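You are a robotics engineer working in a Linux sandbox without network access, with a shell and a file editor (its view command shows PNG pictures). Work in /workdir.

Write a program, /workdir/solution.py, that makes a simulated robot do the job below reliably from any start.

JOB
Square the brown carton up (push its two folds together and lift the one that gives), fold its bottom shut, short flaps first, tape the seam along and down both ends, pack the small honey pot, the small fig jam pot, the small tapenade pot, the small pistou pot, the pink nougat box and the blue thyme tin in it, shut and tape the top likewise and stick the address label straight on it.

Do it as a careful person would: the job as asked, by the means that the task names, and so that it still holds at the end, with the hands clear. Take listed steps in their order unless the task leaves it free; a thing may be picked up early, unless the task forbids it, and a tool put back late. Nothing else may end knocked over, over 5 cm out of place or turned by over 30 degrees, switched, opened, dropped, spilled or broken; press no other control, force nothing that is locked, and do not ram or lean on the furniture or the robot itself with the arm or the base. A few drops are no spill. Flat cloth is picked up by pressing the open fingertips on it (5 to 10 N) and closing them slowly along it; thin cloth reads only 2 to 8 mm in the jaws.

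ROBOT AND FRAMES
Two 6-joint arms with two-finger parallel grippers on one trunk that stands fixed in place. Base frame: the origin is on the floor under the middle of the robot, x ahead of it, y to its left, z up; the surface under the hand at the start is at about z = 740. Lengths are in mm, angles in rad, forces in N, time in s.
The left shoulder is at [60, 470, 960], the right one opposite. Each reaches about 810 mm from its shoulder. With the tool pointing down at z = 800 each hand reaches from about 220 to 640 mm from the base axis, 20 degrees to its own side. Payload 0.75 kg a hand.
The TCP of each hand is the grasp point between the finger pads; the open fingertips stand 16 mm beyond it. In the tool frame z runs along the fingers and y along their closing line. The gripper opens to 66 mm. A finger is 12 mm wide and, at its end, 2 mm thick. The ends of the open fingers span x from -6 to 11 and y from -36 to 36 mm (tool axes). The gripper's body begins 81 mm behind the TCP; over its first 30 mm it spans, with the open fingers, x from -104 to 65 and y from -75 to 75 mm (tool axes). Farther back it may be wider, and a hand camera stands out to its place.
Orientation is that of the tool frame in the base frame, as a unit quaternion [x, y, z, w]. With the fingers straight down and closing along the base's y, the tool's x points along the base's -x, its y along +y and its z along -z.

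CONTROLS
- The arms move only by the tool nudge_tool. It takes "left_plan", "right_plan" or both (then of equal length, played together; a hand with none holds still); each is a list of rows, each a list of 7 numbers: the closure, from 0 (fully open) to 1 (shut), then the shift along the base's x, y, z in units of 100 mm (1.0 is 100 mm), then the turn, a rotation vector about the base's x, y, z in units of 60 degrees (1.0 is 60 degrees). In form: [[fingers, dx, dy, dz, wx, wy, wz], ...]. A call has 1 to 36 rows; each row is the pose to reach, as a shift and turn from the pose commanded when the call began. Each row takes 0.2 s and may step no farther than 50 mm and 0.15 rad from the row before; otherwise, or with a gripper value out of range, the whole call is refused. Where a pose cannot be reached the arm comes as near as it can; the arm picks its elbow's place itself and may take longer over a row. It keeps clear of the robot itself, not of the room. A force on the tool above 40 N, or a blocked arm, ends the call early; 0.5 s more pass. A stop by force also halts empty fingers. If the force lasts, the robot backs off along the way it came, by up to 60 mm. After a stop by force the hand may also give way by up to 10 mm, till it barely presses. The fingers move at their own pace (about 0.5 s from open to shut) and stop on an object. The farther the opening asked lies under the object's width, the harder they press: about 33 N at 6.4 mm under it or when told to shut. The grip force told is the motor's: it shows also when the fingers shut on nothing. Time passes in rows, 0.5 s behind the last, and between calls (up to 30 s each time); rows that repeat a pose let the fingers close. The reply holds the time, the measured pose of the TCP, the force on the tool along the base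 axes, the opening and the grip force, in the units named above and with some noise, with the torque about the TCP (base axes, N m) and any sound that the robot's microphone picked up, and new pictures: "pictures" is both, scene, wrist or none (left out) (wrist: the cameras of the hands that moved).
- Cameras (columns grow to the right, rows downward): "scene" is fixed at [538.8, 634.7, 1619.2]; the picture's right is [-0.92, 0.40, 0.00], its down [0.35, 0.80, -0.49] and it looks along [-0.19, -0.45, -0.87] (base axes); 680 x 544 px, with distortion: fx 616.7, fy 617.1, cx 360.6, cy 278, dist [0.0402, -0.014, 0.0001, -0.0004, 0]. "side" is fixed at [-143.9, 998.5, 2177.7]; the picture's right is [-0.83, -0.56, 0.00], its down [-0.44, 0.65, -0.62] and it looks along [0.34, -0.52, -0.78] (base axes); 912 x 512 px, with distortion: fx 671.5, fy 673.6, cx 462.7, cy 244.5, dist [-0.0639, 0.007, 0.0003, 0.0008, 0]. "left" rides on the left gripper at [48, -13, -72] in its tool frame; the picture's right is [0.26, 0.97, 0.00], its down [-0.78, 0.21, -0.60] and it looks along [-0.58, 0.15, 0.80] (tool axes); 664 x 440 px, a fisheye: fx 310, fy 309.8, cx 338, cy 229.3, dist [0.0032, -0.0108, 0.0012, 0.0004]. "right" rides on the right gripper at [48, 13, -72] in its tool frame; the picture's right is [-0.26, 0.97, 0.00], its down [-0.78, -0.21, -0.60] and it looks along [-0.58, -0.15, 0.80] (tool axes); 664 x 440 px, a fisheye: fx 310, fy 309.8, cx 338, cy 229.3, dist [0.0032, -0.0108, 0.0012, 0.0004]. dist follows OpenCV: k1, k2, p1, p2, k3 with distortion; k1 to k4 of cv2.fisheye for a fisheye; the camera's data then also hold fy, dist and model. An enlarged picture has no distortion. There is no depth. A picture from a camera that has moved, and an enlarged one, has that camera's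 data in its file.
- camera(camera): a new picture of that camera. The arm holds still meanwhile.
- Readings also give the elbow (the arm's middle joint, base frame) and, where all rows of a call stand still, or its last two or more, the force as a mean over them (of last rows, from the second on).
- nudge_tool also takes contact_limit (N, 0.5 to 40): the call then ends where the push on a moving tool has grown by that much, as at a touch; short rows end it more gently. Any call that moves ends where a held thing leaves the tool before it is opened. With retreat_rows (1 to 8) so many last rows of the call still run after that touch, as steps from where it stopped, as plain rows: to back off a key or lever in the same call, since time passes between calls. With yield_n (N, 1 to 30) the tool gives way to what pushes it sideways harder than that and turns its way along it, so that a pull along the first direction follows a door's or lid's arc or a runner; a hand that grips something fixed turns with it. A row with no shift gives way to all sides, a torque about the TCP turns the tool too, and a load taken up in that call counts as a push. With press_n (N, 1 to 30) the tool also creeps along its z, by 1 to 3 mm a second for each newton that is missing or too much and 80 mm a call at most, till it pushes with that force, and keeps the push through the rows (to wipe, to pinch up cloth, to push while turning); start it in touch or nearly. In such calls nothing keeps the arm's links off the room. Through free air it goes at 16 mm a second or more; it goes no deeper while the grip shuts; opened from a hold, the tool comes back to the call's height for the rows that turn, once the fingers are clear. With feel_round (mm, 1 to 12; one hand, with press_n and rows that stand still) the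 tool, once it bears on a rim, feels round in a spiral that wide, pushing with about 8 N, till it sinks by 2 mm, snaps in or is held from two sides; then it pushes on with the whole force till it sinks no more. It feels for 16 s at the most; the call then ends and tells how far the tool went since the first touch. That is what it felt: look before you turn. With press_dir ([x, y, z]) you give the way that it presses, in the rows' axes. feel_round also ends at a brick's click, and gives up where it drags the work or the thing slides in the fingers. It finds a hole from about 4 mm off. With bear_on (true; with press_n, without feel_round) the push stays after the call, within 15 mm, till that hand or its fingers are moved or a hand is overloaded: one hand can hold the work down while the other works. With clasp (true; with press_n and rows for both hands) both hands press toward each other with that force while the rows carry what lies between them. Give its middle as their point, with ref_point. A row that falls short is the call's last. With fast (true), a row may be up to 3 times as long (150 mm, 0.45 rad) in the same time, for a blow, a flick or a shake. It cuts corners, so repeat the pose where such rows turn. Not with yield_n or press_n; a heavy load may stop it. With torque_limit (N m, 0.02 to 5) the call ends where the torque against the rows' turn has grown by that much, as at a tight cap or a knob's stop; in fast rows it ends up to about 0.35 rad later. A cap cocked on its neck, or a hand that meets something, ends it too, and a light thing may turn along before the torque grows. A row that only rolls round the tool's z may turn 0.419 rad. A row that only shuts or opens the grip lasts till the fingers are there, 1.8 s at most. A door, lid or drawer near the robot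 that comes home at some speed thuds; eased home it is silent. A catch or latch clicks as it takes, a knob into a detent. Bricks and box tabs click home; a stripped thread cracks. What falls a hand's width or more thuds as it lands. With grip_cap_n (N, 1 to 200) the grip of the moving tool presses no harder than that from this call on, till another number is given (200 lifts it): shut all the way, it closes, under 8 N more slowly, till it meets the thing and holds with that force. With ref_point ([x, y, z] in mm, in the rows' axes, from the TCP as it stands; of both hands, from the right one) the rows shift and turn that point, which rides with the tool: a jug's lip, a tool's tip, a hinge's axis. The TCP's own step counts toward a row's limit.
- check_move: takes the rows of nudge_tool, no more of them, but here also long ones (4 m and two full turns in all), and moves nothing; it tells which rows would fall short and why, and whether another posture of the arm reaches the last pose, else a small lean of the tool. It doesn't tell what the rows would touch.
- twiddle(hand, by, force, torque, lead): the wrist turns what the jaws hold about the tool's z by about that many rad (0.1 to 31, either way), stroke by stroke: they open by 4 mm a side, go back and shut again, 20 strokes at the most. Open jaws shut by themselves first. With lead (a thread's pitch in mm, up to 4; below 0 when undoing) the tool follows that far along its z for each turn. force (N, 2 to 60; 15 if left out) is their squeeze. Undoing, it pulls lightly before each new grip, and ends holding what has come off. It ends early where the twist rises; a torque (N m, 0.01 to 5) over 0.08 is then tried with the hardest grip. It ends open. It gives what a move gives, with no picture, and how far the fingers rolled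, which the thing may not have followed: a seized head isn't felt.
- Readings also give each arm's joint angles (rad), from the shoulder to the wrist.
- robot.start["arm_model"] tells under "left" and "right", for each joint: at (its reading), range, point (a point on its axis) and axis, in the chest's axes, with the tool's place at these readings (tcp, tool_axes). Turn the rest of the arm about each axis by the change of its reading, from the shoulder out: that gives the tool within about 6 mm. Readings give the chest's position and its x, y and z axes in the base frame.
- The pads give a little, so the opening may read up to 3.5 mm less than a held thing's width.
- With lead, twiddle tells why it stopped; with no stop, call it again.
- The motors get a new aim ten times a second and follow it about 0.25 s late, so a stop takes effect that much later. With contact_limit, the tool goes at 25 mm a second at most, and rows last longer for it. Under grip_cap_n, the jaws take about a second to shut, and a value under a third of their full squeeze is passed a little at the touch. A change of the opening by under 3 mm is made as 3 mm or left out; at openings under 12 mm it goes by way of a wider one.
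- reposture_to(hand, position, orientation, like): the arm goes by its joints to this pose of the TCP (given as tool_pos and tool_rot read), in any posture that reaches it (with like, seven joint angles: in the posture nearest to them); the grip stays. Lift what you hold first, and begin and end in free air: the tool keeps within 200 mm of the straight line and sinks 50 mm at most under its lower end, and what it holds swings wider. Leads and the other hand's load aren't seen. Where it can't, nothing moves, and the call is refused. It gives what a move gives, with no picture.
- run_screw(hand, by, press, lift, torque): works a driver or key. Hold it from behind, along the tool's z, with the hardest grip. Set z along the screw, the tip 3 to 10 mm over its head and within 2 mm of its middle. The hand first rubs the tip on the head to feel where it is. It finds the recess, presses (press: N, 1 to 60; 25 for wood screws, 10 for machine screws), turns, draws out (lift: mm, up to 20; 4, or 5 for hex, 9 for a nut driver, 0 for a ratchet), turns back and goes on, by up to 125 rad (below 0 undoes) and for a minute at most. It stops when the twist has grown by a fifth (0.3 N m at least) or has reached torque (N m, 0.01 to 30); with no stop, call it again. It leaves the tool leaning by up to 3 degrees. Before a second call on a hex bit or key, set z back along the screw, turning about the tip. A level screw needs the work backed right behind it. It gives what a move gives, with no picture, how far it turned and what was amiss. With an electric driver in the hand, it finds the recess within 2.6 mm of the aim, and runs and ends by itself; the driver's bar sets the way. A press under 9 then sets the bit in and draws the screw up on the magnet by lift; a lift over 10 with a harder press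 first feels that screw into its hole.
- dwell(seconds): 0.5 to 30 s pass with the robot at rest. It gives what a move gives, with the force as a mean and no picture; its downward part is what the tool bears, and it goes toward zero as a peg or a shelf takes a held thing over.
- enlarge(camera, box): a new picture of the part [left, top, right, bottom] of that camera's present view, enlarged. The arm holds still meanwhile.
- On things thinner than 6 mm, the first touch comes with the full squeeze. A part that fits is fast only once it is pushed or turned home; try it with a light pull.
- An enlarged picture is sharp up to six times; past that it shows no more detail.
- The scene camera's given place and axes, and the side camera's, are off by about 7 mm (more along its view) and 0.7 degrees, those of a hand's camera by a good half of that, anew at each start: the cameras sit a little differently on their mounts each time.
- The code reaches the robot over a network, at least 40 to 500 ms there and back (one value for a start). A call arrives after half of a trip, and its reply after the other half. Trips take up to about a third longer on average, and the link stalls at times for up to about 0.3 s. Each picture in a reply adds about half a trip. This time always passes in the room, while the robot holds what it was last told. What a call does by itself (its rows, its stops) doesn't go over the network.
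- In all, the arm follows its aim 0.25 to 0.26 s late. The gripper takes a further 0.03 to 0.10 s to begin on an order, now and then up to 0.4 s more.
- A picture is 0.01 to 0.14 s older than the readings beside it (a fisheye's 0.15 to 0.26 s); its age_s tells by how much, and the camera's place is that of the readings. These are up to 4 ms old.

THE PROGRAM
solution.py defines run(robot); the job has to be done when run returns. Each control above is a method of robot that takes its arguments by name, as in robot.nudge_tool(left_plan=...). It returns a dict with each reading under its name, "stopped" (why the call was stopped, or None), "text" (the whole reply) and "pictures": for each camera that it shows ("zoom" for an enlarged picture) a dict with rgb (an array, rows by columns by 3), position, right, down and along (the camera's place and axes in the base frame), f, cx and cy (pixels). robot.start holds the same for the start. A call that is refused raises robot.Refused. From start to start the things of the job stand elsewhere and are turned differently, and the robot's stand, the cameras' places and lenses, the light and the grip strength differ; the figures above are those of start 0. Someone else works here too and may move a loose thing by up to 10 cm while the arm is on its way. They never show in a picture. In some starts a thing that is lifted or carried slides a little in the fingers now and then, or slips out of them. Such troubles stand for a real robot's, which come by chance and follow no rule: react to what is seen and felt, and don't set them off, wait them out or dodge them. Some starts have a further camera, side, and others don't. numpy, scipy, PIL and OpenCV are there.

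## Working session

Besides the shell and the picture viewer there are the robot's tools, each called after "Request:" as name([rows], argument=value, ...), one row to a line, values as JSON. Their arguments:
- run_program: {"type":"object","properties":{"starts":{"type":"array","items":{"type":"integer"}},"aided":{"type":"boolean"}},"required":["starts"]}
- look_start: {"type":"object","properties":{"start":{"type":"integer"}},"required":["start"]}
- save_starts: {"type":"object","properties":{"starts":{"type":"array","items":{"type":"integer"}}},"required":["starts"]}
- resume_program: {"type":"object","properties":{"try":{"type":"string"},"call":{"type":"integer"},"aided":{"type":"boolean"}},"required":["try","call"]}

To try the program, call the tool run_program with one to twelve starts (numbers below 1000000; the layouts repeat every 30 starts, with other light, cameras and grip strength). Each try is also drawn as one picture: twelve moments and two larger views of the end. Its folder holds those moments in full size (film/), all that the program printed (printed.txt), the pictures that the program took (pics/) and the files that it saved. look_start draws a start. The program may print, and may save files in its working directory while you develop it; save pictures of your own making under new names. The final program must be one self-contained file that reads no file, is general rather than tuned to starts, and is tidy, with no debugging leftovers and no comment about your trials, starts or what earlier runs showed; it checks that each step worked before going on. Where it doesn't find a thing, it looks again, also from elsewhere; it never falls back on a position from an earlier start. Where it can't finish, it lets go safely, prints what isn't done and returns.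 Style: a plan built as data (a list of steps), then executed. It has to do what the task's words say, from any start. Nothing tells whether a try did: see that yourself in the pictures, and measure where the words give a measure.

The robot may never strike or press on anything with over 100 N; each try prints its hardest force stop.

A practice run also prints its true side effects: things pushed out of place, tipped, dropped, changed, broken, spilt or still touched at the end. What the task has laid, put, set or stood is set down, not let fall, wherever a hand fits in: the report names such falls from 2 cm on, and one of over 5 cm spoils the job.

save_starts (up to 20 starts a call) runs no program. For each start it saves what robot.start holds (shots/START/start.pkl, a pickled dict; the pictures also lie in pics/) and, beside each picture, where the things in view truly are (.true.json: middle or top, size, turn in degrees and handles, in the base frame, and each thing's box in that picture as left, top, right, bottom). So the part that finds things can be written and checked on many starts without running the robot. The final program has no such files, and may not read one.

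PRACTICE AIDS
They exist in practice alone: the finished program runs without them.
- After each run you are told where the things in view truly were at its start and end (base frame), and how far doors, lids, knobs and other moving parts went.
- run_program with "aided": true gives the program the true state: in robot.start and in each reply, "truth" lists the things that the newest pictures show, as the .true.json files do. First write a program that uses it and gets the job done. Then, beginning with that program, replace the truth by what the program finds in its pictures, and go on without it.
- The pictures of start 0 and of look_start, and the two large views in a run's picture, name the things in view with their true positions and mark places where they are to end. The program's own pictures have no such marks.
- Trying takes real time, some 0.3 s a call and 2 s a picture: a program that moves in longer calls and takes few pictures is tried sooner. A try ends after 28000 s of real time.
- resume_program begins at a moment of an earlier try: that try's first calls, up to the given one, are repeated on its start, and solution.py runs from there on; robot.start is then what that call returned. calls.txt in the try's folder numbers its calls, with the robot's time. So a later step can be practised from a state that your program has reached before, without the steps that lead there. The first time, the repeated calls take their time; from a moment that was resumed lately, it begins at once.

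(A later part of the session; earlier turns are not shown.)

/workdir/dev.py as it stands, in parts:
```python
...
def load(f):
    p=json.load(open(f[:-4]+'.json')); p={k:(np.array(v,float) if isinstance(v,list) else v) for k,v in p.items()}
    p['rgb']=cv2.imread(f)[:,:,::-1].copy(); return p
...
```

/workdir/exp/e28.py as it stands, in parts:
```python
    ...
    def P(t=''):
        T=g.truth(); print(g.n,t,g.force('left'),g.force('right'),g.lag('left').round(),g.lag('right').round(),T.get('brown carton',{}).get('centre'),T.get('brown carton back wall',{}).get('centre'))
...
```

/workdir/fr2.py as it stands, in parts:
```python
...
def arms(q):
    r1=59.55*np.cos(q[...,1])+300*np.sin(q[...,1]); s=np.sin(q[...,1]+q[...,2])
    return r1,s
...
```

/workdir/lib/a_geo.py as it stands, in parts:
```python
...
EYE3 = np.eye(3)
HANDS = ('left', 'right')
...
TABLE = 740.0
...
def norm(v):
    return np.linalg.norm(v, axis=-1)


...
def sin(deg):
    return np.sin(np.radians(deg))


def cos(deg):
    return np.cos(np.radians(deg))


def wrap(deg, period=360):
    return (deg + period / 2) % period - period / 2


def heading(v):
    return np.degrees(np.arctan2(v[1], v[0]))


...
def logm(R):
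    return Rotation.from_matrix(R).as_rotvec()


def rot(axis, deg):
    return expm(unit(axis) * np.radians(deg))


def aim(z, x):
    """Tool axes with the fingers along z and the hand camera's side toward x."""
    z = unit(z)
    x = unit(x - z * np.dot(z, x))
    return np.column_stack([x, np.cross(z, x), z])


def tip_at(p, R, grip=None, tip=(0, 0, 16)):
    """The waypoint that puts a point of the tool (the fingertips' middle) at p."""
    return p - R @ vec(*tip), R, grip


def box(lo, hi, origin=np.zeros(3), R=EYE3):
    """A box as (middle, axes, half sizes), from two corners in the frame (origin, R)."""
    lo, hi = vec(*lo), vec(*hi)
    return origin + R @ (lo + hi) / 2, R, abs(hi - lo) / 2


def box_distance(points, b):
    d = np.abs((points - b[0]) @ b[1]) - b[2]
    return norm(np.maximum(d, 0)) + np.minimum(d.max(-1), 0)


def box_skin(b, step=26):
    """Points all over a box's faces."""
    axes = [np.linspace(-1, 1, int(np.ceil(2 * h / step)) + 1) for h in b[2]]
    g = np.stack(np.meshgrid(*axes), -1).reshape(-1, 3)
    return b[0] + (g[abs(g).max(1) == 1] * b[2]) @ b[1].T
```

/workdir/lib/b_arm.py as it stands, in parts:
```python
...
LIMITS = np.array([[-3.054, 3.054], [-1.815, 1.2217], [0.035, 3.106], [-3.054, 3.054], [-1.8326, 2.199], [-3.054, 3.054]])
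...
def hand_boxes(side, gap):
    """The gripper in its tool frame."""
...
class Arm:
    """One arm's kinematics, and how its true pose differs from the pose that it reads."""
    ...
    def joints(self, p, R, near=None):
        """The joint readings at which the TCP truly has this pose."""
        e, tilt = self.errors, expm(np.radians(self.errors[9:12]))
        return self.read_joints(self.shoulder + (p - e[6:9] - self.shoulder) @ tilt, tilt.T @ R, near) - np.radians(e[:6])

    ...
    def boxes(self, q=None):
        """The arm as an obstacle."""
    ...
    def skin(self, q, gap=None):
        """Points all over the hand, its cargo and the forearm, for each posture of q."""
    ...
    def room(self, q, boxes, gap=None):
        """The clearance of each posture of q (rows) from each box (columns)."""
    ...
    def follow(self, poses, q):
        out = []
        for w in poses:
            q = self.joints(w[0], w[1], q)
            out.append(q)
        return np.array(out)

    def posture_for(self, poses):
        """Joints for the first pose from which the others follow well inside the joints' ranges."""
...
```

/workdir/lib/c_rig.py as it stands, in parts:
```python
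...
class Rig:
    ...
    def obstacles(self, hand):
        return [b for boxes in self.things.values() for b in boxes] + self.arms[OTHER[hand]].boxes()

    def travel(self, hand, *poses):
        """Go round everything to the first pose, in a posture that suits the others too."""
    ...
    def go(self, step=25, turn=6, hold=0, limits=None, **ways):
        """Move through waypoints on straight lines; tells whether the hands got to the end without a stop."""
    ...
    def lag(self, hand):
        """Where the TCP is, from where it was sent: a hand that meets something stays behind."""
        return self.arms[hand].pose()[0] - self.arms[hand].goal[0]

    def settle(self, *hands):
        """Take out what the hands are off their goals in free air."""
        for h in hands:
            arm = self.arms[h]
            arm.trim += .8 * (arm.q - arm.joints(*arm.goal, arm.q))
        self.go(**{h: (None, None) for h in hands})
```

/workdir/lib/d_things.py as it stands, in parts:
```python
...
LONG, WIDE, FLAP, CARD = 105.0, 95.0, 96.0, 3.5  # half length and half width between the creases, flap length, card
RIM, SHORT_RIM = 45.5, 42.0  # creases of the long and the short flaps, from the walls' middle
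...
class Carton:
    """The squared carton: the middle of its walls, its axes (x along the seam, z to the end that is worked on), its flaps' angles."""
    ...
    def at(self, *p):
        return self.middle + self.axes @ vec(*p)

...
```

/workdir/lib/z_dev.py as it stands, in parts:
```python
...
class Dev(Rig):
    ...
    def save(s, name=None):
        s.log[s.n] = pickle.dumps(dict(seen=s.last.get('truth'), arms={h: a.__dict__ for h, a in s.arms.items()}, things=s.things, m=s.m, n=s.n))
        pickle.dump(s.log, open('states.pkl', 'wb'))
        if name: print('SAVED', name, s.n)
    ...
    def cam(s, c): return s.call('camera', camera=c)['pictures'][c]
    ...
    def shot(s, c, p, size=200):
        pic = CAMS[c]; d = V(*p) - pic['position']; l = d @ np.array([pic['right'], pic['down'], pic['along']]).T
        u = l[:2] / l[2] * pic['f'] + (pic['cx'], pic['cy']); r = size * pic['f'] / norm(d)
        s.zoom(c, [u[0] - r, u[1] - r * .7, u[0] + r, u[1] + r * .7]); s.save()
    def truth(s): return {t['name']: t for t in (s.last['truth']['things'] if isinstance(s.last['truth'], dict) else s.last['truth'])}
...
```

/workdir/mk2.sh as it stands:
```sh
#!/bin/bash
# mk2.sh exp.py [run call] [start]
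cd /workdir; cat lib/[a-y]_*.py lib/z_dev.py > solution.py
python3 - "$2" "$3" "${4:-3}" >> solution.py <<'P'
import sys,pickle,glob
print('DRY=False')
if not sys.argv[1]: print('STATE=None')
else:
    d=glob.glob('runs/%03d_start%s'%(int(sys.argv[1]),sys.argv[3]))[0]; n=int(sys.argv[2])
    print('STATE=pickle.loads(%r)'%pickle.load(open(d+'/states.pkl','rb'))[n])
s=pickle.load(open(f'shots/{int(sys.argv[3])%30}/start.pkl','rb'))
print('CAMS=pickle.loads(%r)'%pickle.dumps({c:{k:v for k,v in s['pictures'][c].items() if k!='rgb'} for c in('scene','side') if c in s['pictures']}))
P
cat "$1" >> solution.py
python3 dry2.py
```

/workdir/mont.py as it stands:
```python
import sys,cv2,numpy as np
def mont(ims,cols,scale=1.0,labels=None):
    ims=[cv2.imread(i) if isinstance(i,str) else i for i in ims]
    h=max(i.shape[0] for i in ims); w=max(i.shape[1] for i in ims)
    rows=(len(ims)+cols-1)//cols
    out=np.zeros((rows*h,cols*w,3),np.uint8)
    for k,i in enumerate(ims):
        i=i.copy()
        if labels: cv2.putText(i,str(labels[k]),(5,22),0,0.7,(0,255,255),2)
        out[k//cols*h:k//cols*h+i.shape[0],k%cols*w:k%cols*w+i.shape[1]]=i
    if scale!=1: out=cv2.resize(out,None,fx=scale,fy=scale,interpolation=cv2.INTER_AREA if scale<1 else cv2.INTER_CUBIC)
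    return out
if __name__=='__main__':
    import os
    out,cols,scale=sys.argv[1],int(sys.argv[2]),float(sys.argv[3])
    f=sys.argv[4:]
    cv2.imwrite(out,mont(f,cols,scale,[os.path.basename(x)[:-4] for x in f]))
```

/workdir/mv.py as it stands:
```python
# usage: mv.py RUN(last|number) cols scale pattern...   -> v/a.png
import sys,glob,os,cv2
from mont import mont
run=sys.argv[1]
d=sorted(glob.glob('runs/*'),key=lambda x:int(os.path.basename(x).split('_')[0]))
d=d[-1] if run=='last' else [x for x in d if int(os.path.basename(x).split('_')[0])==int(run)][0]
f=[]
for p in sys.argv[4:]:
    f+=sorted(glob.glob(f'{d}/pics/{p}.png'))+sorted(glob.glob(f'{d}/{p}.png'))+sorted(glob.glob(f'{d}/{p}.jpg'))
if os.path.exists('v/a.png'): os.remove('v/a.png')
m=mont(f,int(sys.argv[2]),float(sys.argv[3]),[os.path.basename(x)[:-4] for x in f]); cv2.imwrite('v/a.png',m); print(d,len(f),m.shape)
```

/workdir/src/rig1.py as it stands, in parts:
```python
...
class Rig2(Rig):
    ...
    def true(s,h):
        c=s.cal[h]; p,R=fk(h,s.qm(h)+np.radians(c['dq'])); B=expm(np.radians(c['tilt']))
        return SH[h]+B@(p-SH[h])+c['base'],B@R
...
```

```bash
cd /workdir; cat > off.py <<'E'
# offline kinematics: lib + true layouts
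import glob,json,pickle,sys
exec(''.join(open(f).read() for f in sorted(glob.glob('/workdir/lib/[a-y]_*.py'))))
V=vec; np.set_printoptions(precision=1,suppress=True,linewidth=200)
def layout(s):
    T={}
    for f in glob.glob(f'/workdir/shots/{s}/pics/*.true.json'):
        for t in json.load(open(f))['things']: T[t['name']]=t
    return T
def world(s):
    L=layout(s); w={'table': [box((150, -1000, 600), (1100, 1000, TABLE))],'stand': [box((-200, -620, 700), (165, 620, 833))]}
    w['goods']=[(V(*t['centre']),rot(Z,t['yaw']),V(*t['size'])/2) for n,t in L.items() if n.startswith(('small','pink','blue'))]
    t=L['address label']; R=rot(Z,t['yaw']+90); o=V(*t['centre'])
    w['feeder']=[box((-32,-60,-75),(88,60,1),o,R),box((-55,-46,-2),(55,46,1),o,R)]
    return w
ARMS={h:Arm(h) for h in HANDS}
def clear(h,poses,w,gap=None,q=None):
    a=ARMS[h]; a.q=V(0,0,1.5,0,1,0); Q=a.follow(poses,a.posture_for(poses))
    return {n:int(a.room(Q,b,gap).min()) for n,b in w.items()},Q
E
cat > t5.py <<'E'
from off import *
def H(p0,p1,t,half,total,a=11,b=11,SGN=1,x0=Z,lift=925):
    th=total*np.clip((t-.15)/.7,0,1); p=p0+(p1-p0)*t; p[2]=np.interp(t,[0,.15,.3,.6,.85,1],[p0[2],900,lift,lift,875,p1[2]])
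    R=rot(Y,SGN*th)@aim(-cos(a*cos(th))*Y-sin(a*cos(th))*Z,x0); Rr=aim(cos(b)*Y-sin(b)*Z,-Z)
    return dict(left=tip_at(p+half*Y,R,0,(3.5,0,16)),right=tip_at(p-half*Y,Rr,1,(3.5,0,16)))
for p1 in (V(385,30,820),V(370,40,820),V(385,20,820)):
  print(p1)
  for s in (3,7,9,10,12,16,17,18,20,23,24,26,28):
    w=world(s); W=[H(V(402,-48,850),p1,t,98,180) for t in np.linspace(0,1,21)]
    r=[clear(h,[x[h] for x in W],w,66 if h=='left' else 0) for h in HANDS]
    print(s,r[0][0],r[1][0])
print([np.degrees(x[1][[0,10,20]]).round().tolist() for x in r])
E
python3 t5.py
```

```text
[385.  30. 820.]
3 {'table': 17, 'stand': 131, 'goods': 28, 'feeder': 63} {'table': 37, 'stand': 144, 'goods': 181, 'feeder': 12}
7 {'table': 17, 'stand': 131, 'goods': 28, 'feeder': 106} {'table': 37, 'stand': 144, 'goods': 171, 'feeder': 3}
9 {'table': 17, 'stand': 131, 'goods': 24, 'feeder': 57} {'table': 37, 'stand': 144, 'goods': 162, 'feeder': 1}
10 {'table': 17, 'stand': 131, 'goods': 29, 'feeder': 46} {'table': 37, 'stand': 144, 'goods': 172, 'feeder': -2}
12 {'table': 17, 'stand': 131, 'goods': 38, 'feeder': 52} {'table': 37, 'stand': 144, 'goods': 215, 'feeder': -2}
16 {'table': 17, 'stand': 131, 'goods': 19, 'feeder': 99} {'table': 37, 'stand': 144, 'goods': 139, 'feeder': -4}
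17 {'table': 17, 'stand': 131, 'goods': 23, 'feeder': 119} {'table': 37, 'stand': 144, 'goods': 148, 'feeder': 46}
18 {'table': 17, 'stand': 131, 'goods': 11, 'feeder': 102} {'table': 37, 'stand': 144, 'goods': 138, 'feeder': 1}
20 {'table': 17, 'stand': 131, 'goods': 22, 'feeder': 107} {'table': 37, 'stand': 144, 'goods': 146, 'feeder': 28}
23 {'table': 17, 'stand': 131, 'goods': 14, 'feeder': 63} {'table': 37, 'stand': 144, 'goods': 141, 'feeder': 12}
24 {'table': 17, 'stand': 131, 'goods': 23, 'feeder': 80} {'table': 37, 'stand': 144, 'goods': 152, 'feeder': 1}
26 {'table': 17, 'stand': 131, 'goods': 37, 'feeder': 53} {'table': 37, 'stand': 144, 'goods': 164, 'feeder': 5}
28 {'table': 17, 'stand': 131, 'goods': 19, 'feeder': 105} {'table': 37, 'stand': 144, 'goods': 137, 'feeder': 6}
[370.  40. 820.]
3 {'table': 17, 'stand': 124, 'goods': 28, 'feeder': 63} {'table': 37, 'stand': 129, 'goods': 171, 'feeder': 22}
7 {'table': 17, 'stand': 124, 'goods': 24, 'feeder': 106} {'table': 37, 'stand': 129, 'goods': 161, 'feeder': 3}
9 {'table': 17, 'stand': 124, 'goods': 23, 'feeder': 57} {'table': 37, 'stand': 129, 'goods': 149, 'feeder': 5}
10 {'table': 17, 'stand': 124, 'goods': 27, 'feeder': 46} {'table': 37, 'stand': 129, 'goods': 160, 'feeder': -2}
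12 {'table': 17, 'stand': 124, 'goods': 37, 'feeder': 52} {'table': 37, 'stand': 129, 'goods': 208, 'feeder': 1}
16 {'table': 17, 'stand': 124, 'goods': 16, 'feeder': 99} {'table': 37, 'stand': 129, 'goods': 131, 'feeder': -4}
17 {'table': 17, 'stand': 124, 'goods': 13, 'feeder': 119} {'table': 37, 'stand': 129, 'goods': 139, 'feeder': 46}
18 {'table': 17, 'stand': 124, 'goods': 13, 'feeder': 102} {'table': 37, 'stand': 129, 'goods': 129, 'feeder': 1}
20 {'table': 17, 'stand': 124, 'goods': 13, 'feeder': 107} {'table': 37, 'stand': 129, 'goods': 138, 'feeder': 28}
23 {'table': 17, 'stand': 124, 'goods': 3, 'feeder': 63} {'table': 37, 'stand': 129, 'goods': 130, 'feeder': 22}
24 {'table': 17, 'stand': 124, 'goods': 20, 'feeder': 80} {'table': 37, 'stand': 129, 'goods': 140, 'feeder': 1}
26 {'table': 17, 'stand': 124, 'goods': 42, 'feeder': 53} {'table': 37, 'stand': 129, 'goods': 157, 'feeder': 18}
28 {'table': 17, 'stand': 124, 'goods': 18, 'feeder': 105} {'table': 37, 'stand': 129, 'goods': 129, 'feeder': 6}
[385.  20. 820.]
3 {'table': 17, 'stand': 131, 'goods': 31, 'feeder': 63} {'table': 37, 'stand': 144, 'goods': 192, 'feeder': 6}
7 {'table': 17, 'stand': 131, 'goods': 28, 'feeder': 106} {'table': 37, 'stand': 144, 'goods': 181, 'feeder': 3}
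9 {'table': 17, 'stand': 131, 'goods': 28, 'feeder': 57} {'table': 37, 'stand': 144, 'goods': 172, 'feeder': 0}
10 {'table': 17, 'stand': 131, 'goods': 32, 'feeder': 46} {'table': 37, 'stand': 144, 'goods': 183, 'feeder': -6}
12 {'table': 17, 'stand': 131, 'goods': 40, 'feeder': 52} {'table': 37, 'stand': 144, 'goods': 225, 'feeder': -2}
16 {'table': 17, 'stand': 131, 'goods': 28, 'feeder': 99} {'table': 37, 'stand': 144, 'goods': 149, 'feeder': -4}
17 {'table': 17, 'stand': 131, 'goods': 23, 'feeder': 119} {'table': 37, 'stand': 144, 'goods': 158, 'feeder': 46}
18 {'table': 17, 'stand': 131, 'goods': 21, 'feeder': 102} {'table': 37, 'stand': 144, 'goods': 149, 'feeder': 1}
20 {'table': 17, 'stand': 131, 'goods': 24, 'feeder': 107} {'table': 37, 'stand': 144, 'goods': 156, 'feeder': 28}
23 {'table': 17, 'stand': 131, 'goods': 23, 'feeder': 63} {'table': 37, 'stand': 144, 'goods': 151, 'feeder': 6}
24 {'table': 17, 'stand': 131, 'goods': 26, 'feeder': 80} {'table': 37, 'stand': 144, 'goods': 162, 'feeder': 1}
26 {'table': 17, 'stand': 131, 'goods': 39, 'feeder': 53} {'table': 37, 'stand': 144, 'goods': 174, 'feeder': 0}
28 {'table': 17, 'stand': 131, 'goods': 23, 'feeder': 105} {'table': 37, 'stand': 144, 'goods': 148, 'feeder': 5}
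[[[31.0, 42.0, 107.0, -68.0, -65.0, -151.0], [27.0, 33.0, 115.0, -66.0, -76.0, -61.0], [23.0, 42.0, 117.0, -72.0, -71.0, 21.0]], [[18.0, 37.0, 117.0, -78.0, -72.0, 26.0], [24.0, 25.0, 117.0, -78.0, -67.0, 38.0], [29.0, 43.0, 113.0, -67.0, -68.0, 23.0]]]
```

```bash
cd /workdir; cat > exp/h2.py <<'E'
def tip_plan(k,middle,axes,contact,across):
    """carton k goes to (middle, axes); contact in its frame; across = unit vector in its frame toward the left hand"""
    half=abs(across@V(LONG,WIDE,0))+1; a0=k.axes@across; a1=axes@across; yaw=wrap(heading(a1)-heading(a0))
    turn=np.degrees(logm(rot(Z,-yaw)@axes@k.axes.T)@a0)
    corners=np.vstack([box_skin(b,500) for b in Carton(np.zeros(3),EYE3,k.flaps.values(),k.lower).boxes()])
    end=max((k.axes,axes),key=lambda A:abs(A[2,2])); eye=-Z*np.sign(end[2,2])
    def H(t,up=0,out=0,f=0):
        A=rot(Z,yaw*t)@rot(a0,turn*t)@k.axes; m=k.middle+(middle-k.middle)*t; m[2]=TABLE+up-(corners@A[2]).min()
        a=A@across; p=m+A@contact; x=A@eye; b=11*x[2]
        return dict(left=(*tip_at(p+(half+out)*a,aim(-cos(b)*a-sin(b)*x,x),0,(3.5,0,16)),np.r_[-f*a,0,0,0]),
                    right=(*tip_at(p-(half+out)*a,aim(cos(11)*a-sin(11)*Z,-Z),1,(3.5,0,16)),np.r_[f*a,0,0,0]))
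    return H
def tip(g,k,middle,axes,contact,across,f=10):
    H=tip_plan(k,middle,axes,contact,across); way=[H(0,0,0,f)]+[H(t,15,0,f) for t in np.linspace(0,1,10)]+[H(1,0,0,f)]
    g.things['carton']=k.boxes()
    for h in HANDS: g.go(**{h:(None,None,way[0][h][2])}); g.travel(h,H(0,15,25)[h],*[w[h] for w in way])
    g.things.pop('carton')
    g.go(**H(0,0,3),step=10); g.go(**way[0]); g.P('clasp')
    for part in (way[1:2],way[2:7],way[7:11],way[11:]): g.go(**{h:[w[h] for w in part] for h in HANDS},step=12,turn=5); g.P()
    g.go(**H(1)); g.go(**H(1,15,25),step=10); g.P('off')
    k.middle,k.axes=H(1)['right'][0]*0+middle,axes; g.things['carton']=k.boxes()
E
cat exp/h2.py > exp/e29.py; cat >> exp/e29.py <<'E'
def run(robot):
    g=Dev(robot)
    k=Carton(V(401.5,-45,881),rot(Z,-1)@rot(Y,180),(0,0,0,0),90)
    tip(g,k,V(390,0,847),rot(Y,90),V(-40,0,-15),Y); g.save('lying'); g.shot('scene',k.middle,200)
    tip(g,k,V(392,28,789),EYE3,V(-45,0,30),Y); g.shot('scene',k.middle,200); g.save('upright')
E
./mk2.sh exp/e29.py 51 161
```

```text
dry ok, 51 s
travel left 2 legs 0.1s [[25, 36, 100, -80, -64, 37], [26, 38, 118, -66, -78, -76]]
travel right 2 legs 0.1s [[14, 28, 114, -84, -74, 39], [27, 29, 121, -70, -69, 29]]
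travel left 1 legs 0.0s [[20, 38, 109, -73, -78, 113], [25, 40, 124, -69, -71, 8]]
travel right 1 legs 0.0s [[21, 29, 114, -78, -70, 37], [34, 41, 120, -59, -71, 17]]
```

Request:
resume_program(try="runs/051_start3", call=161, aided=true)

```text
start 3: the program ran to its end; ended at 411 s after 28 calls; force stops 0; side effects: none; picture: runs/055_start3/film.png
truly, at the start (base frame, mm): brown carton middle [440.0, 125.0, 742.0], turned -90.0 degrees; small honey pot middle [395.0, 328.0, 769.0], turned -179.0 degrees; brown carton inside top [400.0, 125.0, 838.0], turned -90.0 degrees; small fig jam pot middle [307.0, 326.0, 769.0], turned -179.0 degrees; small tapenade pot middle [393.0, 410.0, 769.0], turned -179.0 degrees; small pistou pot middle [305.0, 408.0, 769.0], turned -179.0 degrees; pink nougat box middle [392.0, 492.0, 762.0], turned -179.0 degrees; blue thyme tin middle [304.0, 490.0, 765.0], turned -179.0 degrees; address label middle [492.0, -265.0, 815.0], turned -90.0 degrees; brown carton back bottom flap middle [346.0, -65.0, 752.0], turned to 0.0 degrees (shut 90.0, open 0.0); brown carton back wall middle [440.0, -65.0, 752.0], turned to 178.0 degrees (shut 90.0, open 0.0); brown carton left bottom flap middle [350.0, 135.0, 749.0], turned to 0.0 degrees (shut 90.0, open 0.0); brown carton front bottom flap middle [346.0, 125.0, 742.0], turned to 0.0 degrees (shut 90.0, open 0.0); brown carton left wall middle [440.0, 135.0, 749.0], turned to 2.0 degrees (shut 90.0, open 0.0); preserves board middle [349.0, 409.0, 744.0], turned -179.0 degrees; brown carton back top flap middle [534.0, -65.0, 752.0], turned to 0.0 degrees (shut 90.0, open 0.0)
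truly, at the end (base frame, mm): brown carton middle [396.0, 123.0, 787.0], turned 0.0 degrees; small honey pot middle [395.0, 328.0, 769.0], turned -179.0 degrees; small fig jam pot middle [307.0, 326.0, 769.0], turned -179.0 degrees; small tapenade pot middle [393.0, 410.0, 769.0], turned -179.0 degrees; small pistou pot middle [305.0, 408.0, 769.0], turned -179.0 degrees; pink nougat box middle [392.0, 492.0, 762.0], turned -179.0 degrees; blue thyme tin middle [304.0, 490.0, 765.0], turned -179.0 degrees; address label middle [492.0, -265.0, 815.0], turned -90.0 degrees; brown carton front top flap middle [396.0, 122.0, 881.0], turned to 1.4 degrees (shut 90.0, open 0.0); brown carton back top flap middle [400.0, -71.0, 881.0], turned to -0.2 degrees (shut 90.0, open 0.0); brown carton back wall middle [400.0, -70.0, 787.0], turned to 91.7 degrees (shut 90.0, open 0.0); brown carton back bottom flap middle [400.0, -22.0, 742.0], turned to 90.1 degrees (shut 90.0, open 0.0); brown carton front bottom flap middle [396.0, 75.0, 742.0], turned to 90.1 degrees (shut 90.0, open 0.0); brown carton left top flap middle [291.0, 27.0, 877.0], turned to -0.0 degrees (shut 90.0, open 0.0); brown carton left wall middle [291.0, 27.0, 787.0], turned to 88.3 degrees (shut 90.0, open 0.0); brown carton left bottom flap middle [339.0, 28.0, 746.0], turned to 89.9 degrees (shut 90.0, open 0.0)
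truly, parts that move: brown carton back bottom flap turns from 90 (shut) to 0 (open) degrees: 0 at the start, 0 to 90.2 on the way, 90.1 at the end; brown carton back wall turns from 90 (shut) to 0 (open) degrees: 178 at the start, 91.7 to 178 on the way, 91.7 at the end; brown carton left bottom flap turns from 90 (shut) to 0 (open) degrees: 0 at the start, 0 to 90 on the way, 89.9 at the end; brown carton front bottom flap turns from 90 (shut) to 0 (open) degrees: 0 at the start, 0 to 90.2 on the way, 90.1 at the end; brown carton left wall turns from 90 (shut) to 0 (open) degrees: 2 at the start, 2 to 88.3 on the way, 88.3 at the end; brown carton back top flap turns from 90 (shut) to 0 (open) degrees: 0 at the start, -0.2 to 0 on the way, -0.2 at the end; brown carton right bottom flap turns from 90 (shut) to 0 (open) degrees: 90 at the start, 89.9 to 90 on the way, 89.9 at the end; brown carton right wall turns from 90 (shut) to 0 (open) degrees: 88.3 at the start, 88.3 to 88.3 on the way, 88.3 at the end
#169 clasp [3 4 0] [ 1 -3  0] [410.0, 52.0, 882.0] 180.0 90 Bb=90 Bf=90 Bl=90 Br=90 Tf=1 Wb=92 Wl=88
#170  [3 4 1] [ 1 -3 -1] [410.0, 52.0, 897.0] 179.0 91 Bb=90 Bf=90 Bl=90 Br=90 Tf=1 Wb=92 Wl=88
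#171  [4 3 4] [ 3 -3 -1] [404.0, 77.0, 932.0] -179.0 90 Bb=90 Bf=90 Bl=90 Br=90 Tf=1 Wb=92 Wl=88
#172  [4 2 3] [ 3 -3 -2] [392.0, 97.0, 869.0] -167.0 89 Bb=90 Bf=90 Bl=90 Br=90 Tf=1 Wb=92 Wl=88
#173  [4 3 4] [ 1 -3 -2] [392.0, 97.0, 854.0] -168.0 89 Bb=90 Bf=90 Bl=90 Br=90 Tf=1 Wb=92 Wl=88
#175 off [ 1 -1  0] [0 0 1] [389.0, 96.0, 848.0] -88.0 88 Bb=90 Bf=90 Bl=90 Br=90 Tf=1 Wb=92 Wl=88
SAVED lying 175
#182 clasp [4 4 1] [ 2 -2  0] [393.0, 96.0, 850.0] -112.0 89 Bb=90 Bf=90 Bl=90 Tf=1 Wb=92 Wl=88
#183  [4 4 1] [ 0 -2 -3] [393.0, 97.0, 864.0] -113.0 90 Bb=90 Bf=90 Bl=90 Tf=1 Wb=92 Wl=88
#184  [2 2 1] [ 4 -4  1] [392.0, 109.0, 861.0] 0.0 87 Bb=90 Bf=90 Bl=90 Tf=1 Wb=92 Wl=88
#185  [4 3 2] [ 3 -4  0] [397.0, 123.0, 804.0] 0.0 87 Bb=90 Bf=90 Bl=90 Tf=1 Wb=92 Wl=88
#186  [2 3 1] [ 2 -4 -1] [395.0, 123.0, 789.0] 0.0 87 Bb=90 Bf=90 Bl=90 Tf=1 Wb=92 Wl=88
#188 off [ 1  0 -1] [ 0  0 -1] [396.0, 123.0, 787.0] 0.0 90 Bb=90 Bf=90 Bl=90 Tf=1 Wb=92 Wl=88
SAVED upright 189
```

```bash
cd /workdir
python3 mv.py 55 2 .6 '*zoom*' 2>&1 | tail -1; ls runs/055_start3/pics | tail -4
```

```text
runs/055_start3 2 (327, 816, 3)
232_zoom.json
232_zoom.png
246_zoom.json
246_zoom.png
```

View /workdir/v/a.png

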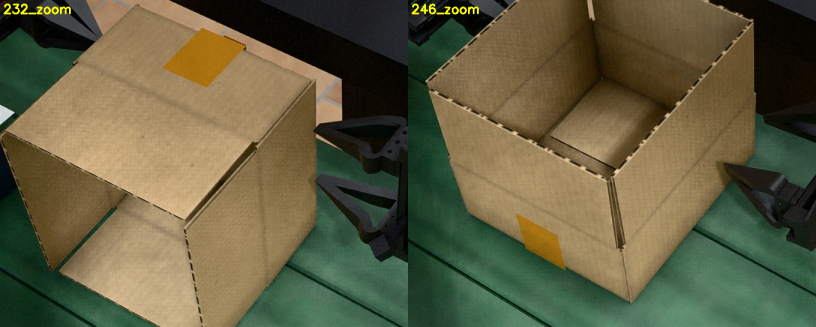

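```bash
cd /workdir; cat > t6.py <<'E'
from off import *
pts=np.vstack([box_skin(b,8) for b in hand_boxes(1,58).values()])-V(3.5,0,16)
pts=np.vstack([pts,box_skin(box((-32,-40,-225),(38,40,-260)),10)])
def clear(x,y,R,zt=772):
    P=V(x,y,zt)+pts@R.T; d=np.minimum(103-abs(P[:,0]),93-abs(P[:,1])); up=P[:,2]-929
    return np.where(up>0,np.where(d>0,np.hypot(d,up),up),d).min()
def best(x,y,yaw,smax):
    R0=aim(-Z,V(cos(yaw),sin(yaw),0))
    return max((clear(x,y,R0@rot(Y,p)@rot(X,s)),p,s) for p in range(-36,37,3) for s in range(-smax,smax+1,5))
for smax in(0,10,15):
  print('side tilt',smax)
  for x,y in ((0,0),(0,33),(33,0),(33,33),(54,0),(54,33),(33,54),(0,54),(66,0),(66,33),(0,64),(60,50)):
    r={yaw:best(x,y,yaw,smax) for yaw in range(0,360,15)}
    top=sorted(r,key=lambda k:-r[k][0])[:4]
    print((x,y),' '.join(f'{k}:{r[k][0]:.0f}({r[k][1]},{r[k][2]})' for k in top))
E
time python3 t6.py
```

```text
side tilt 0
(0, 0) 0:16(-15,0) 180:16(-15,0) 45:7(-9,0) 225:7(-9,0)
(0, 33) 270:7(-27,0) 120:4(3,0) 90:3(3,0) 105:2(0,0)
(33, 0) 180:15(-27,0) 0:13(3,0) 15:9(0,0) 345:8(3,0)
(33, 33) 225:5(-27,0) 45:4(12,0) 210:3(-30,0) 240:2(-27,0)
(54, 0) 180:11(-33,0) 0:8(12,0) 15:5(9,0) 345:3(12,0)
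(54, 33) 210:5(-33,0) 30:1(21,0) 225:-0(-30,0) 45:-3(18,0)
(33, 54) 45:-1(24,0) 60:-2(18,0) 225:-3(-36,0) 255:-3(-33,0)
(0, 54) 120:3(15,0) 270:3(-33,0) 105:-0(12,0) 90:-2(12,0)
(66, 0) 0:7(18,0) 180:7(-36,0) 15:2(15,0) 345:0(18,0)
(66, 33) 30:6(27,0) 210:1(-36,0) 195:-6(-36,0) 225:-6(-33,0)
(0, 64) 270:1(-36,0) 90:-1(18,0) 105:-2(18,0) 120:-3(21,0)
(60, 50) 45:3(27,0) 225:3(-36,0) 30:-6(33,0) 210:-8(-36,0)
side tilt 10
(0, 0) 0:16(-15,0) 180:16(-15,0) 330:10(-12,-5) 30:10(-12,5)
(0, 33) 210:13(-21,-10) 330:13(-21,10) 270:7(-27,0) 195:7(-21,-10)
(33, 0) 180:15(-27,0) 0:13(3,0) 15:9(0,0) 150:9(-21,-10)
(33, 33) 210:10(-30,-5) 30:9(12,10) 195:8(-30,-10) 225:5(-27,0)
(54, 0) 180:11(-33,0) 0:8(12,0) 15:7(12,-5) 30:7(9,-5)
(54, 33) 30:9(21,5) 225:9(-33,5) 15:6(15,10) 210:5(-33,0)
(33, 54) 225:3(-33,-5) 210:2(-33,-10) 45:1(24,5) 270:1(-33,5)
(0, 54) 120:3(15,0) 270:3(-33,0) 225:1(-30,-10) 315:1(-30,10)
(66, 0) 15:8(18,-5) 30:7(18,-10) 330:7(18,10) 0:7(18,0)
(66, 33) 15:8(21,10) 30:6(27,0) 45:4(27,-10) 225:1(-36,10)
(0, 64) 270:1(-36,0) 315:-1(-33,10) 225:-1(-33,-10) 120:-1(15,-10)
(60, 50) 30:7(30,10) 45:4(33,-5) 225:3(-36,0) 210:-0(-36,-5)
side tilt 15
(0, 0) 0:16(-15,0) 180:16(-15,0) 330:10(-12,-5) 30:10(-12,5)
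(0, 33) 210:13(-21,-10) 330:13(-21,10) 195:12(-18,-15) 345:12(-18,15)
(33, 0) 180:15(-27,0) 0:13(3,0) 15:9(0,0) 150:9(-21,-10)
(33, 33) 15:10(6,15) 210:10(-30,-5) 0:10(3,15) 180:10(-27,-15)
(54, 0) 180:11(-33,0) 0:8(12,0) 15:7(12,-5) 225:7(-24,15)
(54, 33) 30:9(21,5) 225:9(-33,5) 15:8(18,15) 0:8(12,15)
(33, 54) 225:3(-33,-5) 120:2(6,-15) 210:2(-33,-10) 30:2(21,15)
(0, 54) 330:4(-27,15) 210:4(-27,-15) 120:3(15,0) 270:3(-33,0)
(66, 0) 15:8(18,-5) 30:7(18,-10) 330:7(18,10) 0:7(18,0)
(66, 33) 15:8(21,10) 30:6(27,0) 0:6(18,15) 45:4(27,-10)
(0, 64) 270:1(-36,0) 120:-1(12,-15) 315:-1(-33,10) 225:-1(-33,-10)
(60, 50) 30:7(30,10) 45:4(33,-5) 225:3(-36,0) 15:2(24,15)
real	0m8.070s
user	0m8.137s
sys	0m0.056s
```

```bash
cd /workdir; cat > t6.py <<'E'
from off import *
def hand(gap):
    p=np.vstack([box_skin(b,8) for n,b in hand_boxes(1,gap).items() if 'finger' not in n]+[box_skin(box((-32,-40,-225),(38,40,-260)),10)])
    f=[[x,s*(gap/2+y),16-b] for b in range(0,60,4) for s in(-1,1) for x in np.linspace(-2-b*.36,9+b*.21,5) for y in(b*.087,2+b*.38)]
    return p-V(3.5,0,16),np.array(f)-V(3.5,0,16)
def clear(p,R,H,others):
    P=p+np.vstack(H)@R.T; d=np.minimum(103-abs(P[:,0]),93-abs(P[:,1])); up=P[:,2]-929
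    w=np.where(up>0,np.where(d>0,np.hypot(d,up),up),d).min(); F=p+H[1]@R.T; n=99
    for o in others:
        if o[2]=='pot': r=norm(F[:,:2]-o[:2])-24.5; u=F[:,2]-790; n=min(n,np.maximum(r,u).min())
        else: n=min(n,box_distance(F,(V(*o[:2],748+o[2][2]/2),rot(Z,o[3]),V(*o[2])/2)).min())
    wr=p-216*R[:,2]+V(395,28,0)-V(60,470,960)
    return w,n,norm(wr)
def solve(items,smax):
    for i,o in enumerate(items):
        pot=o[2]=='pot'; H=hand((49 if pot else o[2][1])+7); zt=774 if pot else 748+o[2][2]-15; r=[]
        for yaw in (range(0,360,15) if pot else (o[3],o[3]+180)):
            R0=aim(-Z,V(cos(yaw),sin(yaw),0))
            for off in ((0,) if pot else (-14,-7,0,7,14)):
              for p in range(-33,25,3):
                for s in range(-smax,smax+1,4):
                    w,n,d=clear(V(*o[:2],zt)+off*R0[:,0],R0@rot(Y,p)@rot(X,s),H,items[:i])
                    r.append((min(w,n+9)-.1*abs(s)-max(0,d-568),yaw,p,s,off,round(w),round(n),round(d)))
        r.sort(reverse=True); print(o[:2],'pot' if pot else 'box',r[0][1:],next(x for x in r if abs(wrap(x[1]-r[0][1]))>40)[1:])
N,T=(70,40,28),(62,45,34)
for smax in (8,12):
  print('L1',smax); solve([(0,-38,N,90),(0,36,T,90),(57,-30,'pot'),(-57,-30,'pot'),(57,30,'pot'),(-57,30,'pot')],smax)
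  print('L2'); solve([(59,-27,N,0),(57,27,T,0),(-62,-31,'pot'),(-62,31,'pot'),(-6,-33,'pot'),(-6,33,'pot')],smax)
  print('L3'); solve([(0,-27,N,0),(0,27,T,0),(66,-30,'pot'),(-66,-30,'pot'),(63,30,'pot'),(-63,30,'pot')],smax)
E
time python3 t6.py
```

```text
L1 8
(0, -38) box (90, -24, 0, 14, 4, 99, 505) (270, -3, 8, -14, 3, 99, 566)
(0, 36) box (90, -3, 0, -14, 5, 18, 529) (270, -18, 8, 14, -6, 14, 574)
(57, -30) pot (330, 21, -4, 0, 8, 11, 536) (135, -33, -8, 0, 7, 2, 502)
(-57, -30) pot (210, 21, 4, 0, 11, 11, 539) (45, -33, 8, 0, 7, 2, 561)
(57, 30) pot (225, -33, 8, 0, 7, -2, 554) (45, 21, -8, 0, 5, -2, 546)
(-57, 30) pot (150, 21, 0, 0, 4, -3, 568) (195, 3, -8, 0, -7, -3, 530)
L2
(59, -27) box (180, -27, 8, 14, 3, 99, 522) (0, 21, -8, 14, 3, 99, 550)
(57, 27) box (0, 21, 8, 14, 3, -2, 554) (180, -27, -8, 14, 3, -2, 526)
(-62, -31) pot (210, 24, 4, 0, 9, 45, 538) (45, -33, 8, 0, 6, 33, 558)
(-62, 31) pot (135, 21, 8, 0, 5, 3, 565) (180, 21, -8, 0, -1, -2, 563)
(-6, -33) pot (30, -21, -8, 0, 10, 10, 560) (90, -27, 4, 0, 7, -2, 511)
(-6, 33) pot (210, -18, -8, 0, 7, -2, 549) (120, 6, 4, 0, 5, -1, 550)
L3
(0, -27) box (180, -3, 8, 14, 3, 99, 537) (0, -3, -8, 14, 3, 99, 568)
(0, 27) box (180, -3, -8, 14, 3, 0, 543) (0, 0, 8, 14, 2, 0, 566)
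(66, -30) pot (330, 24, 0, 0, 7, 7, 538) (135, -33, -8, 0, 6, 1, 507)
(-66, -30) pot (210, 24, 4, 0, 8, 8, 535) (45, -33, 8, 0, 6, 1, 555)
(63, 30) pot (225, -33, 8, 0, 7, -2, 557) (30, 24, 0, 0, 7, -4, 558)
(-63, 30) pot (135, 21, 8, 0, 5, -2, 565) (180, 21, -8, 0, 0, -2, 563)
L1 12
(0, -38) box (90, -24, 0, 14, 4, 99, 505) (270, -3, 8, -14, 3, 99, 566)
(0, 36) box (90, -3, 0, -14, 5, 18, 529) (270, -21, 12, 14, 0, 12, 574)
(57, -30) pot (330, 21, -4, 0, 8, 11, 536) (135, -33, -8, 0, 7, 2, 502)
(-57, -30) pot (210, 21, 4, 0, 11, 11, 539) (45, -33, 8, 0, 7, 2, 561)
(57, 30) pot (225, -33, 8, 0, 7, -2, 554) (45, 21, -8, 0, 5, -2, 546)
(-57, 30) pot (150, 21, 0, 0, 4, -3, 568) (195, 6, -12, 0, -1, -4, 547)
L2
(59, -27) box (180, -30, 12, 14, 10, 99, 505) (0, 9, -12, -14, 9, 99, 548)
(57, 27) box (0, 21, 12, 14, 6, -3, 566) (180, -30, -12, 14, 10, -3, 535)
(-62, -31) pot (210, 24, 4, 0, 9, 45, 538) (45, -33, 8, 0, 6, 33, 558)
(-62, 31) pot (180, 18, -12, 0, 6, -3, 568) (135, 21, 8, 0, 5, 3, 565)
(-6, -33) pot (150, -18, 12, 0, 12, 7, 500) (15, -21, -12, 0, 11, 15, 568)
(-6, 33) pot (210, -15, -12, 0, 11, -1, 564) (120, 6, 4, 0, 5, -1, 550)
L3
(0, -27) box (180, -6, 12, 14, 10, 99, 519) (0, -6, -12, 14, 10, 99, 564)
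(0, 27) box (180, -6, -12, 14, 10, -1, 549) (0, 0, 8, 14, 2, 0, 566)
(66, -30) pot (330, 24, 0, 0, 7, 7, 538) (135, -33, -8, 0, 6, 1, 507)
(-66, -30) pot (210, 24, 4, 0, 8, 8, 535) (45, -33, 8, 0, 6, 1, 555)
(63, 30) pot (225, -33, 8, 0, 7, -2, 557) (30, 24, 0, 0, 7, -4, 558)
(-63, 30) pot (135, 21, 8, 0, 5, -2, 565) (180, 18, -12, 0, 7, -4, 568)
real	0m16.422s
user	0m16.523s
sys	0m0.052s
```

```bash
cd /workdir; cat > t7.py <<'E'
from off import *
exec(open('t6.py').read().split('def solve')[0])
for o,yaws in (((62,-27,(70,40,28)),(0,180)),((62,27,(62,45,34)),(0,180)),((-65,-31,'pot'),(180,195,210)),((-65,31,'pot'),(180,165,150)),((-7,-33,'pot'),(180,165,150)),((-7,33,'pot'),(180,195,210))):
    pot=o[2]=='pot'; H=hand((49 if pot else o[2][1])+8); zt=772 if pot else 748+o[2][2]-17
    for yaw in yaws:
        R0=aim(-Z,V(cos(yaw),sin(yaw),0)); r=[]
        for p in range(-33,28,3):
            for s in range(-14,15,2):
                R=R0@rot(Y,p)@rot(X,s); c=V(o[0]-(0 if pot else 14),o[1],zt); w,n,d=clear(c,R,H,[]); r.append((w-.15*abs(s),round(w),p,s,round(d),R,c))
        b=max(r,key=lambda x:x[0]); R,c=b[5:]
        v=max((min(clear(V(c[0]+dx,c[1]+dy,z),R,H,[])[0] for z in (832,860,890)),dx,dy) for dx in range(-30,31,3) for dy in range(-30,31,3))
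        print(o,yaw,b[1:5],'via',np.round(v))
E
python3 t7.py
```

```text
(62, -27, (70, 40, 28)) 0 (8, 9, -12, 550) via [13. -6.  6.]
(62, -27, (70, 40, 28)) 180 (7, -30, 10, 513) via [16. 30.  9.]
(62, 27, (62, 45, 34)) 0 (9, 9, 12, 578) via [13. -6. -3.]
(62, 27, (62, 45, 34)) 180 (7, -30, -10, 530) via [16. 30. -9.]
(-65, -31, 'pot') 180 (7, 18, 14, 538) via [10.  3.  9.]
(-65, -31, 'pot') 195 (10, 21, 10, 534) via [11.  0.  0.]
(-65, -31, 'pot') 210 (9, 24, 2, 544) via [10.  0.  0.]
(-65, 31, 'pot') 180 (5, 18, -12, 566) via [ 9.  6. -3.]
(-65, 31, 'pot') 165 (5, 24, -12, 586) via [6. 0. 9.]
(-65, 31, 'pot') 150 (8, 27, -2, 584) via [11. -3.  0.]
(-7, -33, 'pot') 180 (8, -15, 14, 504) via [15. 30.  9.]
(-7, -33, 'pot') 165 (11, -15, 14, 502) via [14. 30.  0.]
(-7, -33, 'pot') 150 (12, -18, 12, 499) via [15. 30. -3.]
(-7, 33, 'pot') 180 (8, -15, -14, 537) via [15. 30. -9.]
(-7, 33, 'pot') 195 (12, -18, -14, 552) via [13. 30.  3.]
(-7, 33, 'pot') 210 (12, -18, -12, 563) via [15. 30.  3.]
```

```bash
cd /workdir; cat > exp/e30.py <<'E'
SIZES={'pink nougat box':(70,40,28),'blue thyme tin':(62,45,34)}
SLOTS=[('pink nougat box',62,-27,180,-30,10),('blue thyme tin',62,27,180,-30,-10),('small honey pot',-65,-31,210,24,2),('small fig jam pot',-65,31,150,24,-4),('small tapenade pot',-7,-33,150,-18,12),('small pistou pot',-7,33,210,-18,-12)]
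def run(robot):
    g=Dev(robot); a=g.arms['left']; seen={}
    k=Carton(V(398,26.5,787),rot(Z,1),(0,0,0,0),90); g.things['carton']=k.boxes(); g.things.pop('goods')
    G={'small honey pot':(395,328),'small fig jam pot':(307,326),'small tapenade pot':(393,410),'small pistou pot':(305,408),'pink nougat box':(392,492),'blue thyme tin':(304,490)}
    shape=lambda n,p,yaw:box(-V(*SIZES.get(n,(44,44,42)))*(.5,.5,0),V(*SIZES.get(n,(44,44,42)))*(.5,.5,1),p,rot(Z,yaw))
    for n,p in G.items(): g.things[n]=[shape(n,V(*p,748),91)]
    g.travel('right',tip_at(V(330,-230,980),aim(-Z+.4*Y,-Y)))
    def T(n):
        t=g.truth().get(n,{}); return t.get('centre'),t.get('yaw'),t.get('tilt')
    for n,x,y,yaw,pitch,side in SLOTS:
        size=SIZES.get(n,(49,49,42)); hold=V(-14*(n in SIZES),0,size[2]-18); Rg=rot(Z,yaw)@aim(-Z,X)@rot(Y,pitch)@rot(X,side); gap=lambda more:max(0,1-(size[1]+more)/66)
        W=lambda p,A,grip=None,up=0:tip_at(p+A@hold+up*Z,A@Rg,grip,(3.5,0,16))
        p0=V(*G[n],748); p1=k.at(x,y,-39.5); g.things.pop(n)
        def way(A): return [W(p0,A,None,60),W(p0,A),W(p0,A,None,205)]+[W(p0+(p1-p0)*t,rot(Z,wrap(heading(k.axes[:,0])-heading(A[:,0]))*t)@A,None,205) for t in(.25,.5,.75,1)]+[W(p1,k.axes)]
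        def score(A):
            try: w=way(A); Q=a.follow(w,a.posture_for(w))
            except Trouble: return -99
            return min(np.minimum(Q-LIMITS[:,0],LIMITS[:,1]-Q).min(),abs(Q[:,4]).min(),Q[:,2].min()-.5,1.6-abs(np.diff(Q,axis=0)).max(),a.room(Q[1:2],g.obstacles('left'),66).min()/20,.4)-abs(wrap(heading(A[:,0])))/3000
        A=max((rot(Z,t) for t in ((91,271) if n in SIZES else range(0,360,20))),key=score); w=way(A); print('DRY',n,heading(A[:,0]),score(A))
        g.go(left=(None,None,gap(17))); g.travel('left',*w)
        g.go(left=W(p0,A,None,30),step=15); g.settle('left'); g.go(left=w[1],step=8)
        g.go(left=(None,None,1),hold=5,limits=dict(grip_cap_n=12)); print(n,'gap',a.gap,g.last['left_grasp_force'],T(n))
        a.cargo=(box_skin(shape(n,p0,heading(A[:,0])),15)-w[1][0])@w[1][1]; a.load=(.1,V(0,0,16))
        P=(a.skin(a.joints(*w[-1][:2],a.q)[None],size[1]+8)[0]-k.middle)@k.axes; P=P[P[:,2]<RIM+FLAP]; via=-k.axes@((P.min(0)+P.max(0))/2*(1,1,0)); print('DRY via',via)
        g.go(left=[W(p0,A,None,20),*w[2:6],W(p1+via,k.axes,None,205)],step=25); print('  up',T(n),a.gap); g.settle('left')
        g.go(left=[W(p1+via,k.axes,None,56),W(p1,k.axes,None,50),W(p1,k.axes,None,10)],step=12); g.go(left=W(p1,k.axes),step=4); print('  down',g.lag('left'),T(n),'want',p1)
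        a.cargo=np.zeros((0,3)); a.load=None
        g.go(left=(None,None,gap(9)),hold=3)
        if n.startswith('blue'): g.cam('left')
        g.go(left=[W(p1,k.axes,None,40),W(p1+via,k.axes,None,56),W(p1+via,k.axes,None,205)],step=15); g.P(str(T(n)))
    g.cam('left'); g.shot('scene',k.middle,200); g.go(left=(None,None),limits=dict(grip_cap_n=200)); g.save('packed')
E
./mk2.sh exp/e30.py 55 189 | grep -v "{'carton0': -[0-9]*}"
```

```text
s.n; Q = s.arms[h].follow(p, s.arms[h].posture_for(p)); Rig.travel(s, h, *p); s.save()
                                                              ~~~~~~~~~~~~~~~~~~~~~^^^
  File "/workdir/solution.py", line 236, in posture_for
    return max(self.joints(*poses[0][:2]), key=margin)
  File "/workdir/solution.py", line 232, in margin
    Q = self.follow(poses, q)
  File "/workdir/solution.py", line 225, in follow
    q = self.joints(w[0], w[1], q)
  File "/workdir/solution.py", line 169, in joints
    return self.read_joints(self.shoulder + (p - e[6:9] - self.shoulder) @ tilt, tilt.T @ R, near) - np.radians(e[:6])
           ~~~~~~~~~~~~~~~~^^^^^^^^^^^^^^^^^^^^^^^^^^^^^^^^^^^^^^^^^^^^^^^^^^^^^^^^^^^^^^^^^^^^^^^
  File "/workdir/solution.py", line 151, in read_joints
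    raise Trouble(f'the {self.name} hand cannot reach {np.round(p)}')
Trouble: the left hand cannot reach [349.  51. 988.]

travel right 2 legs 0.1s [[31, -8, 115, 22, 61, -66], [31, -8, 115, 22, 61, -66]]
pink nougat box -89.00000000000003 0.320365087176603
travel left 3 legs 0.1s [[-20, 25, 108, 26, 72, -134], [56, 50, 73, -32, 37, 69]]
via [-3.6  9.   0. ]
blue thyme tin 91.0 0.2727405030712088
travel left 2 legs 0.2s [[18, 11, 130, -27, 64, 121], [57, 53, 66, -36, 61, 71]]
near 212 left {'small pistou pot0': 3}
via [-4.3 -9.1  0. ]
small honey pot 19.999999999999996 0.1435752724943566
travel left 2 legs 0.1s [[10, 22, 107, 25, 66, 38], [50, 53, 60, 26, 71, 63]]
via [2.2 1.9 0. ]
LIMIT 226 left [[10.0, 27.0, 108.0, 26.0, 60.0, 35.0], [49.0, 45.0, 37.0, 25.0, 101.0, 76.0]]
LIMIT 227 left [[49.0, 45.0, 37.0, 25.0, 101.0, 76.0], [49.0, 45.0, 37.0, 25.0, 101.0, 76.0]]
LIMIT 228 left [[49.0, 44.0, 40.0, 25.0, 98.0, 75.0], [50.0, 52.0, 60.0, 26.0, 72.0, 64.0]]
LIMIT 231 left [[50.0, 52.0, 60.0, 26.0, 73.0, 64.0], [49.0, 45.0, 37.0, 25.0, 101.0, 76.0]]
small fig jam pot 0.0 -99
LIMIT 232 left [[49.0, 45.0, 37.0, 25.0, 101.0, 76.0], [49.0, 45.0, 37.0, 25.0, 101.0, 76.0]]
```

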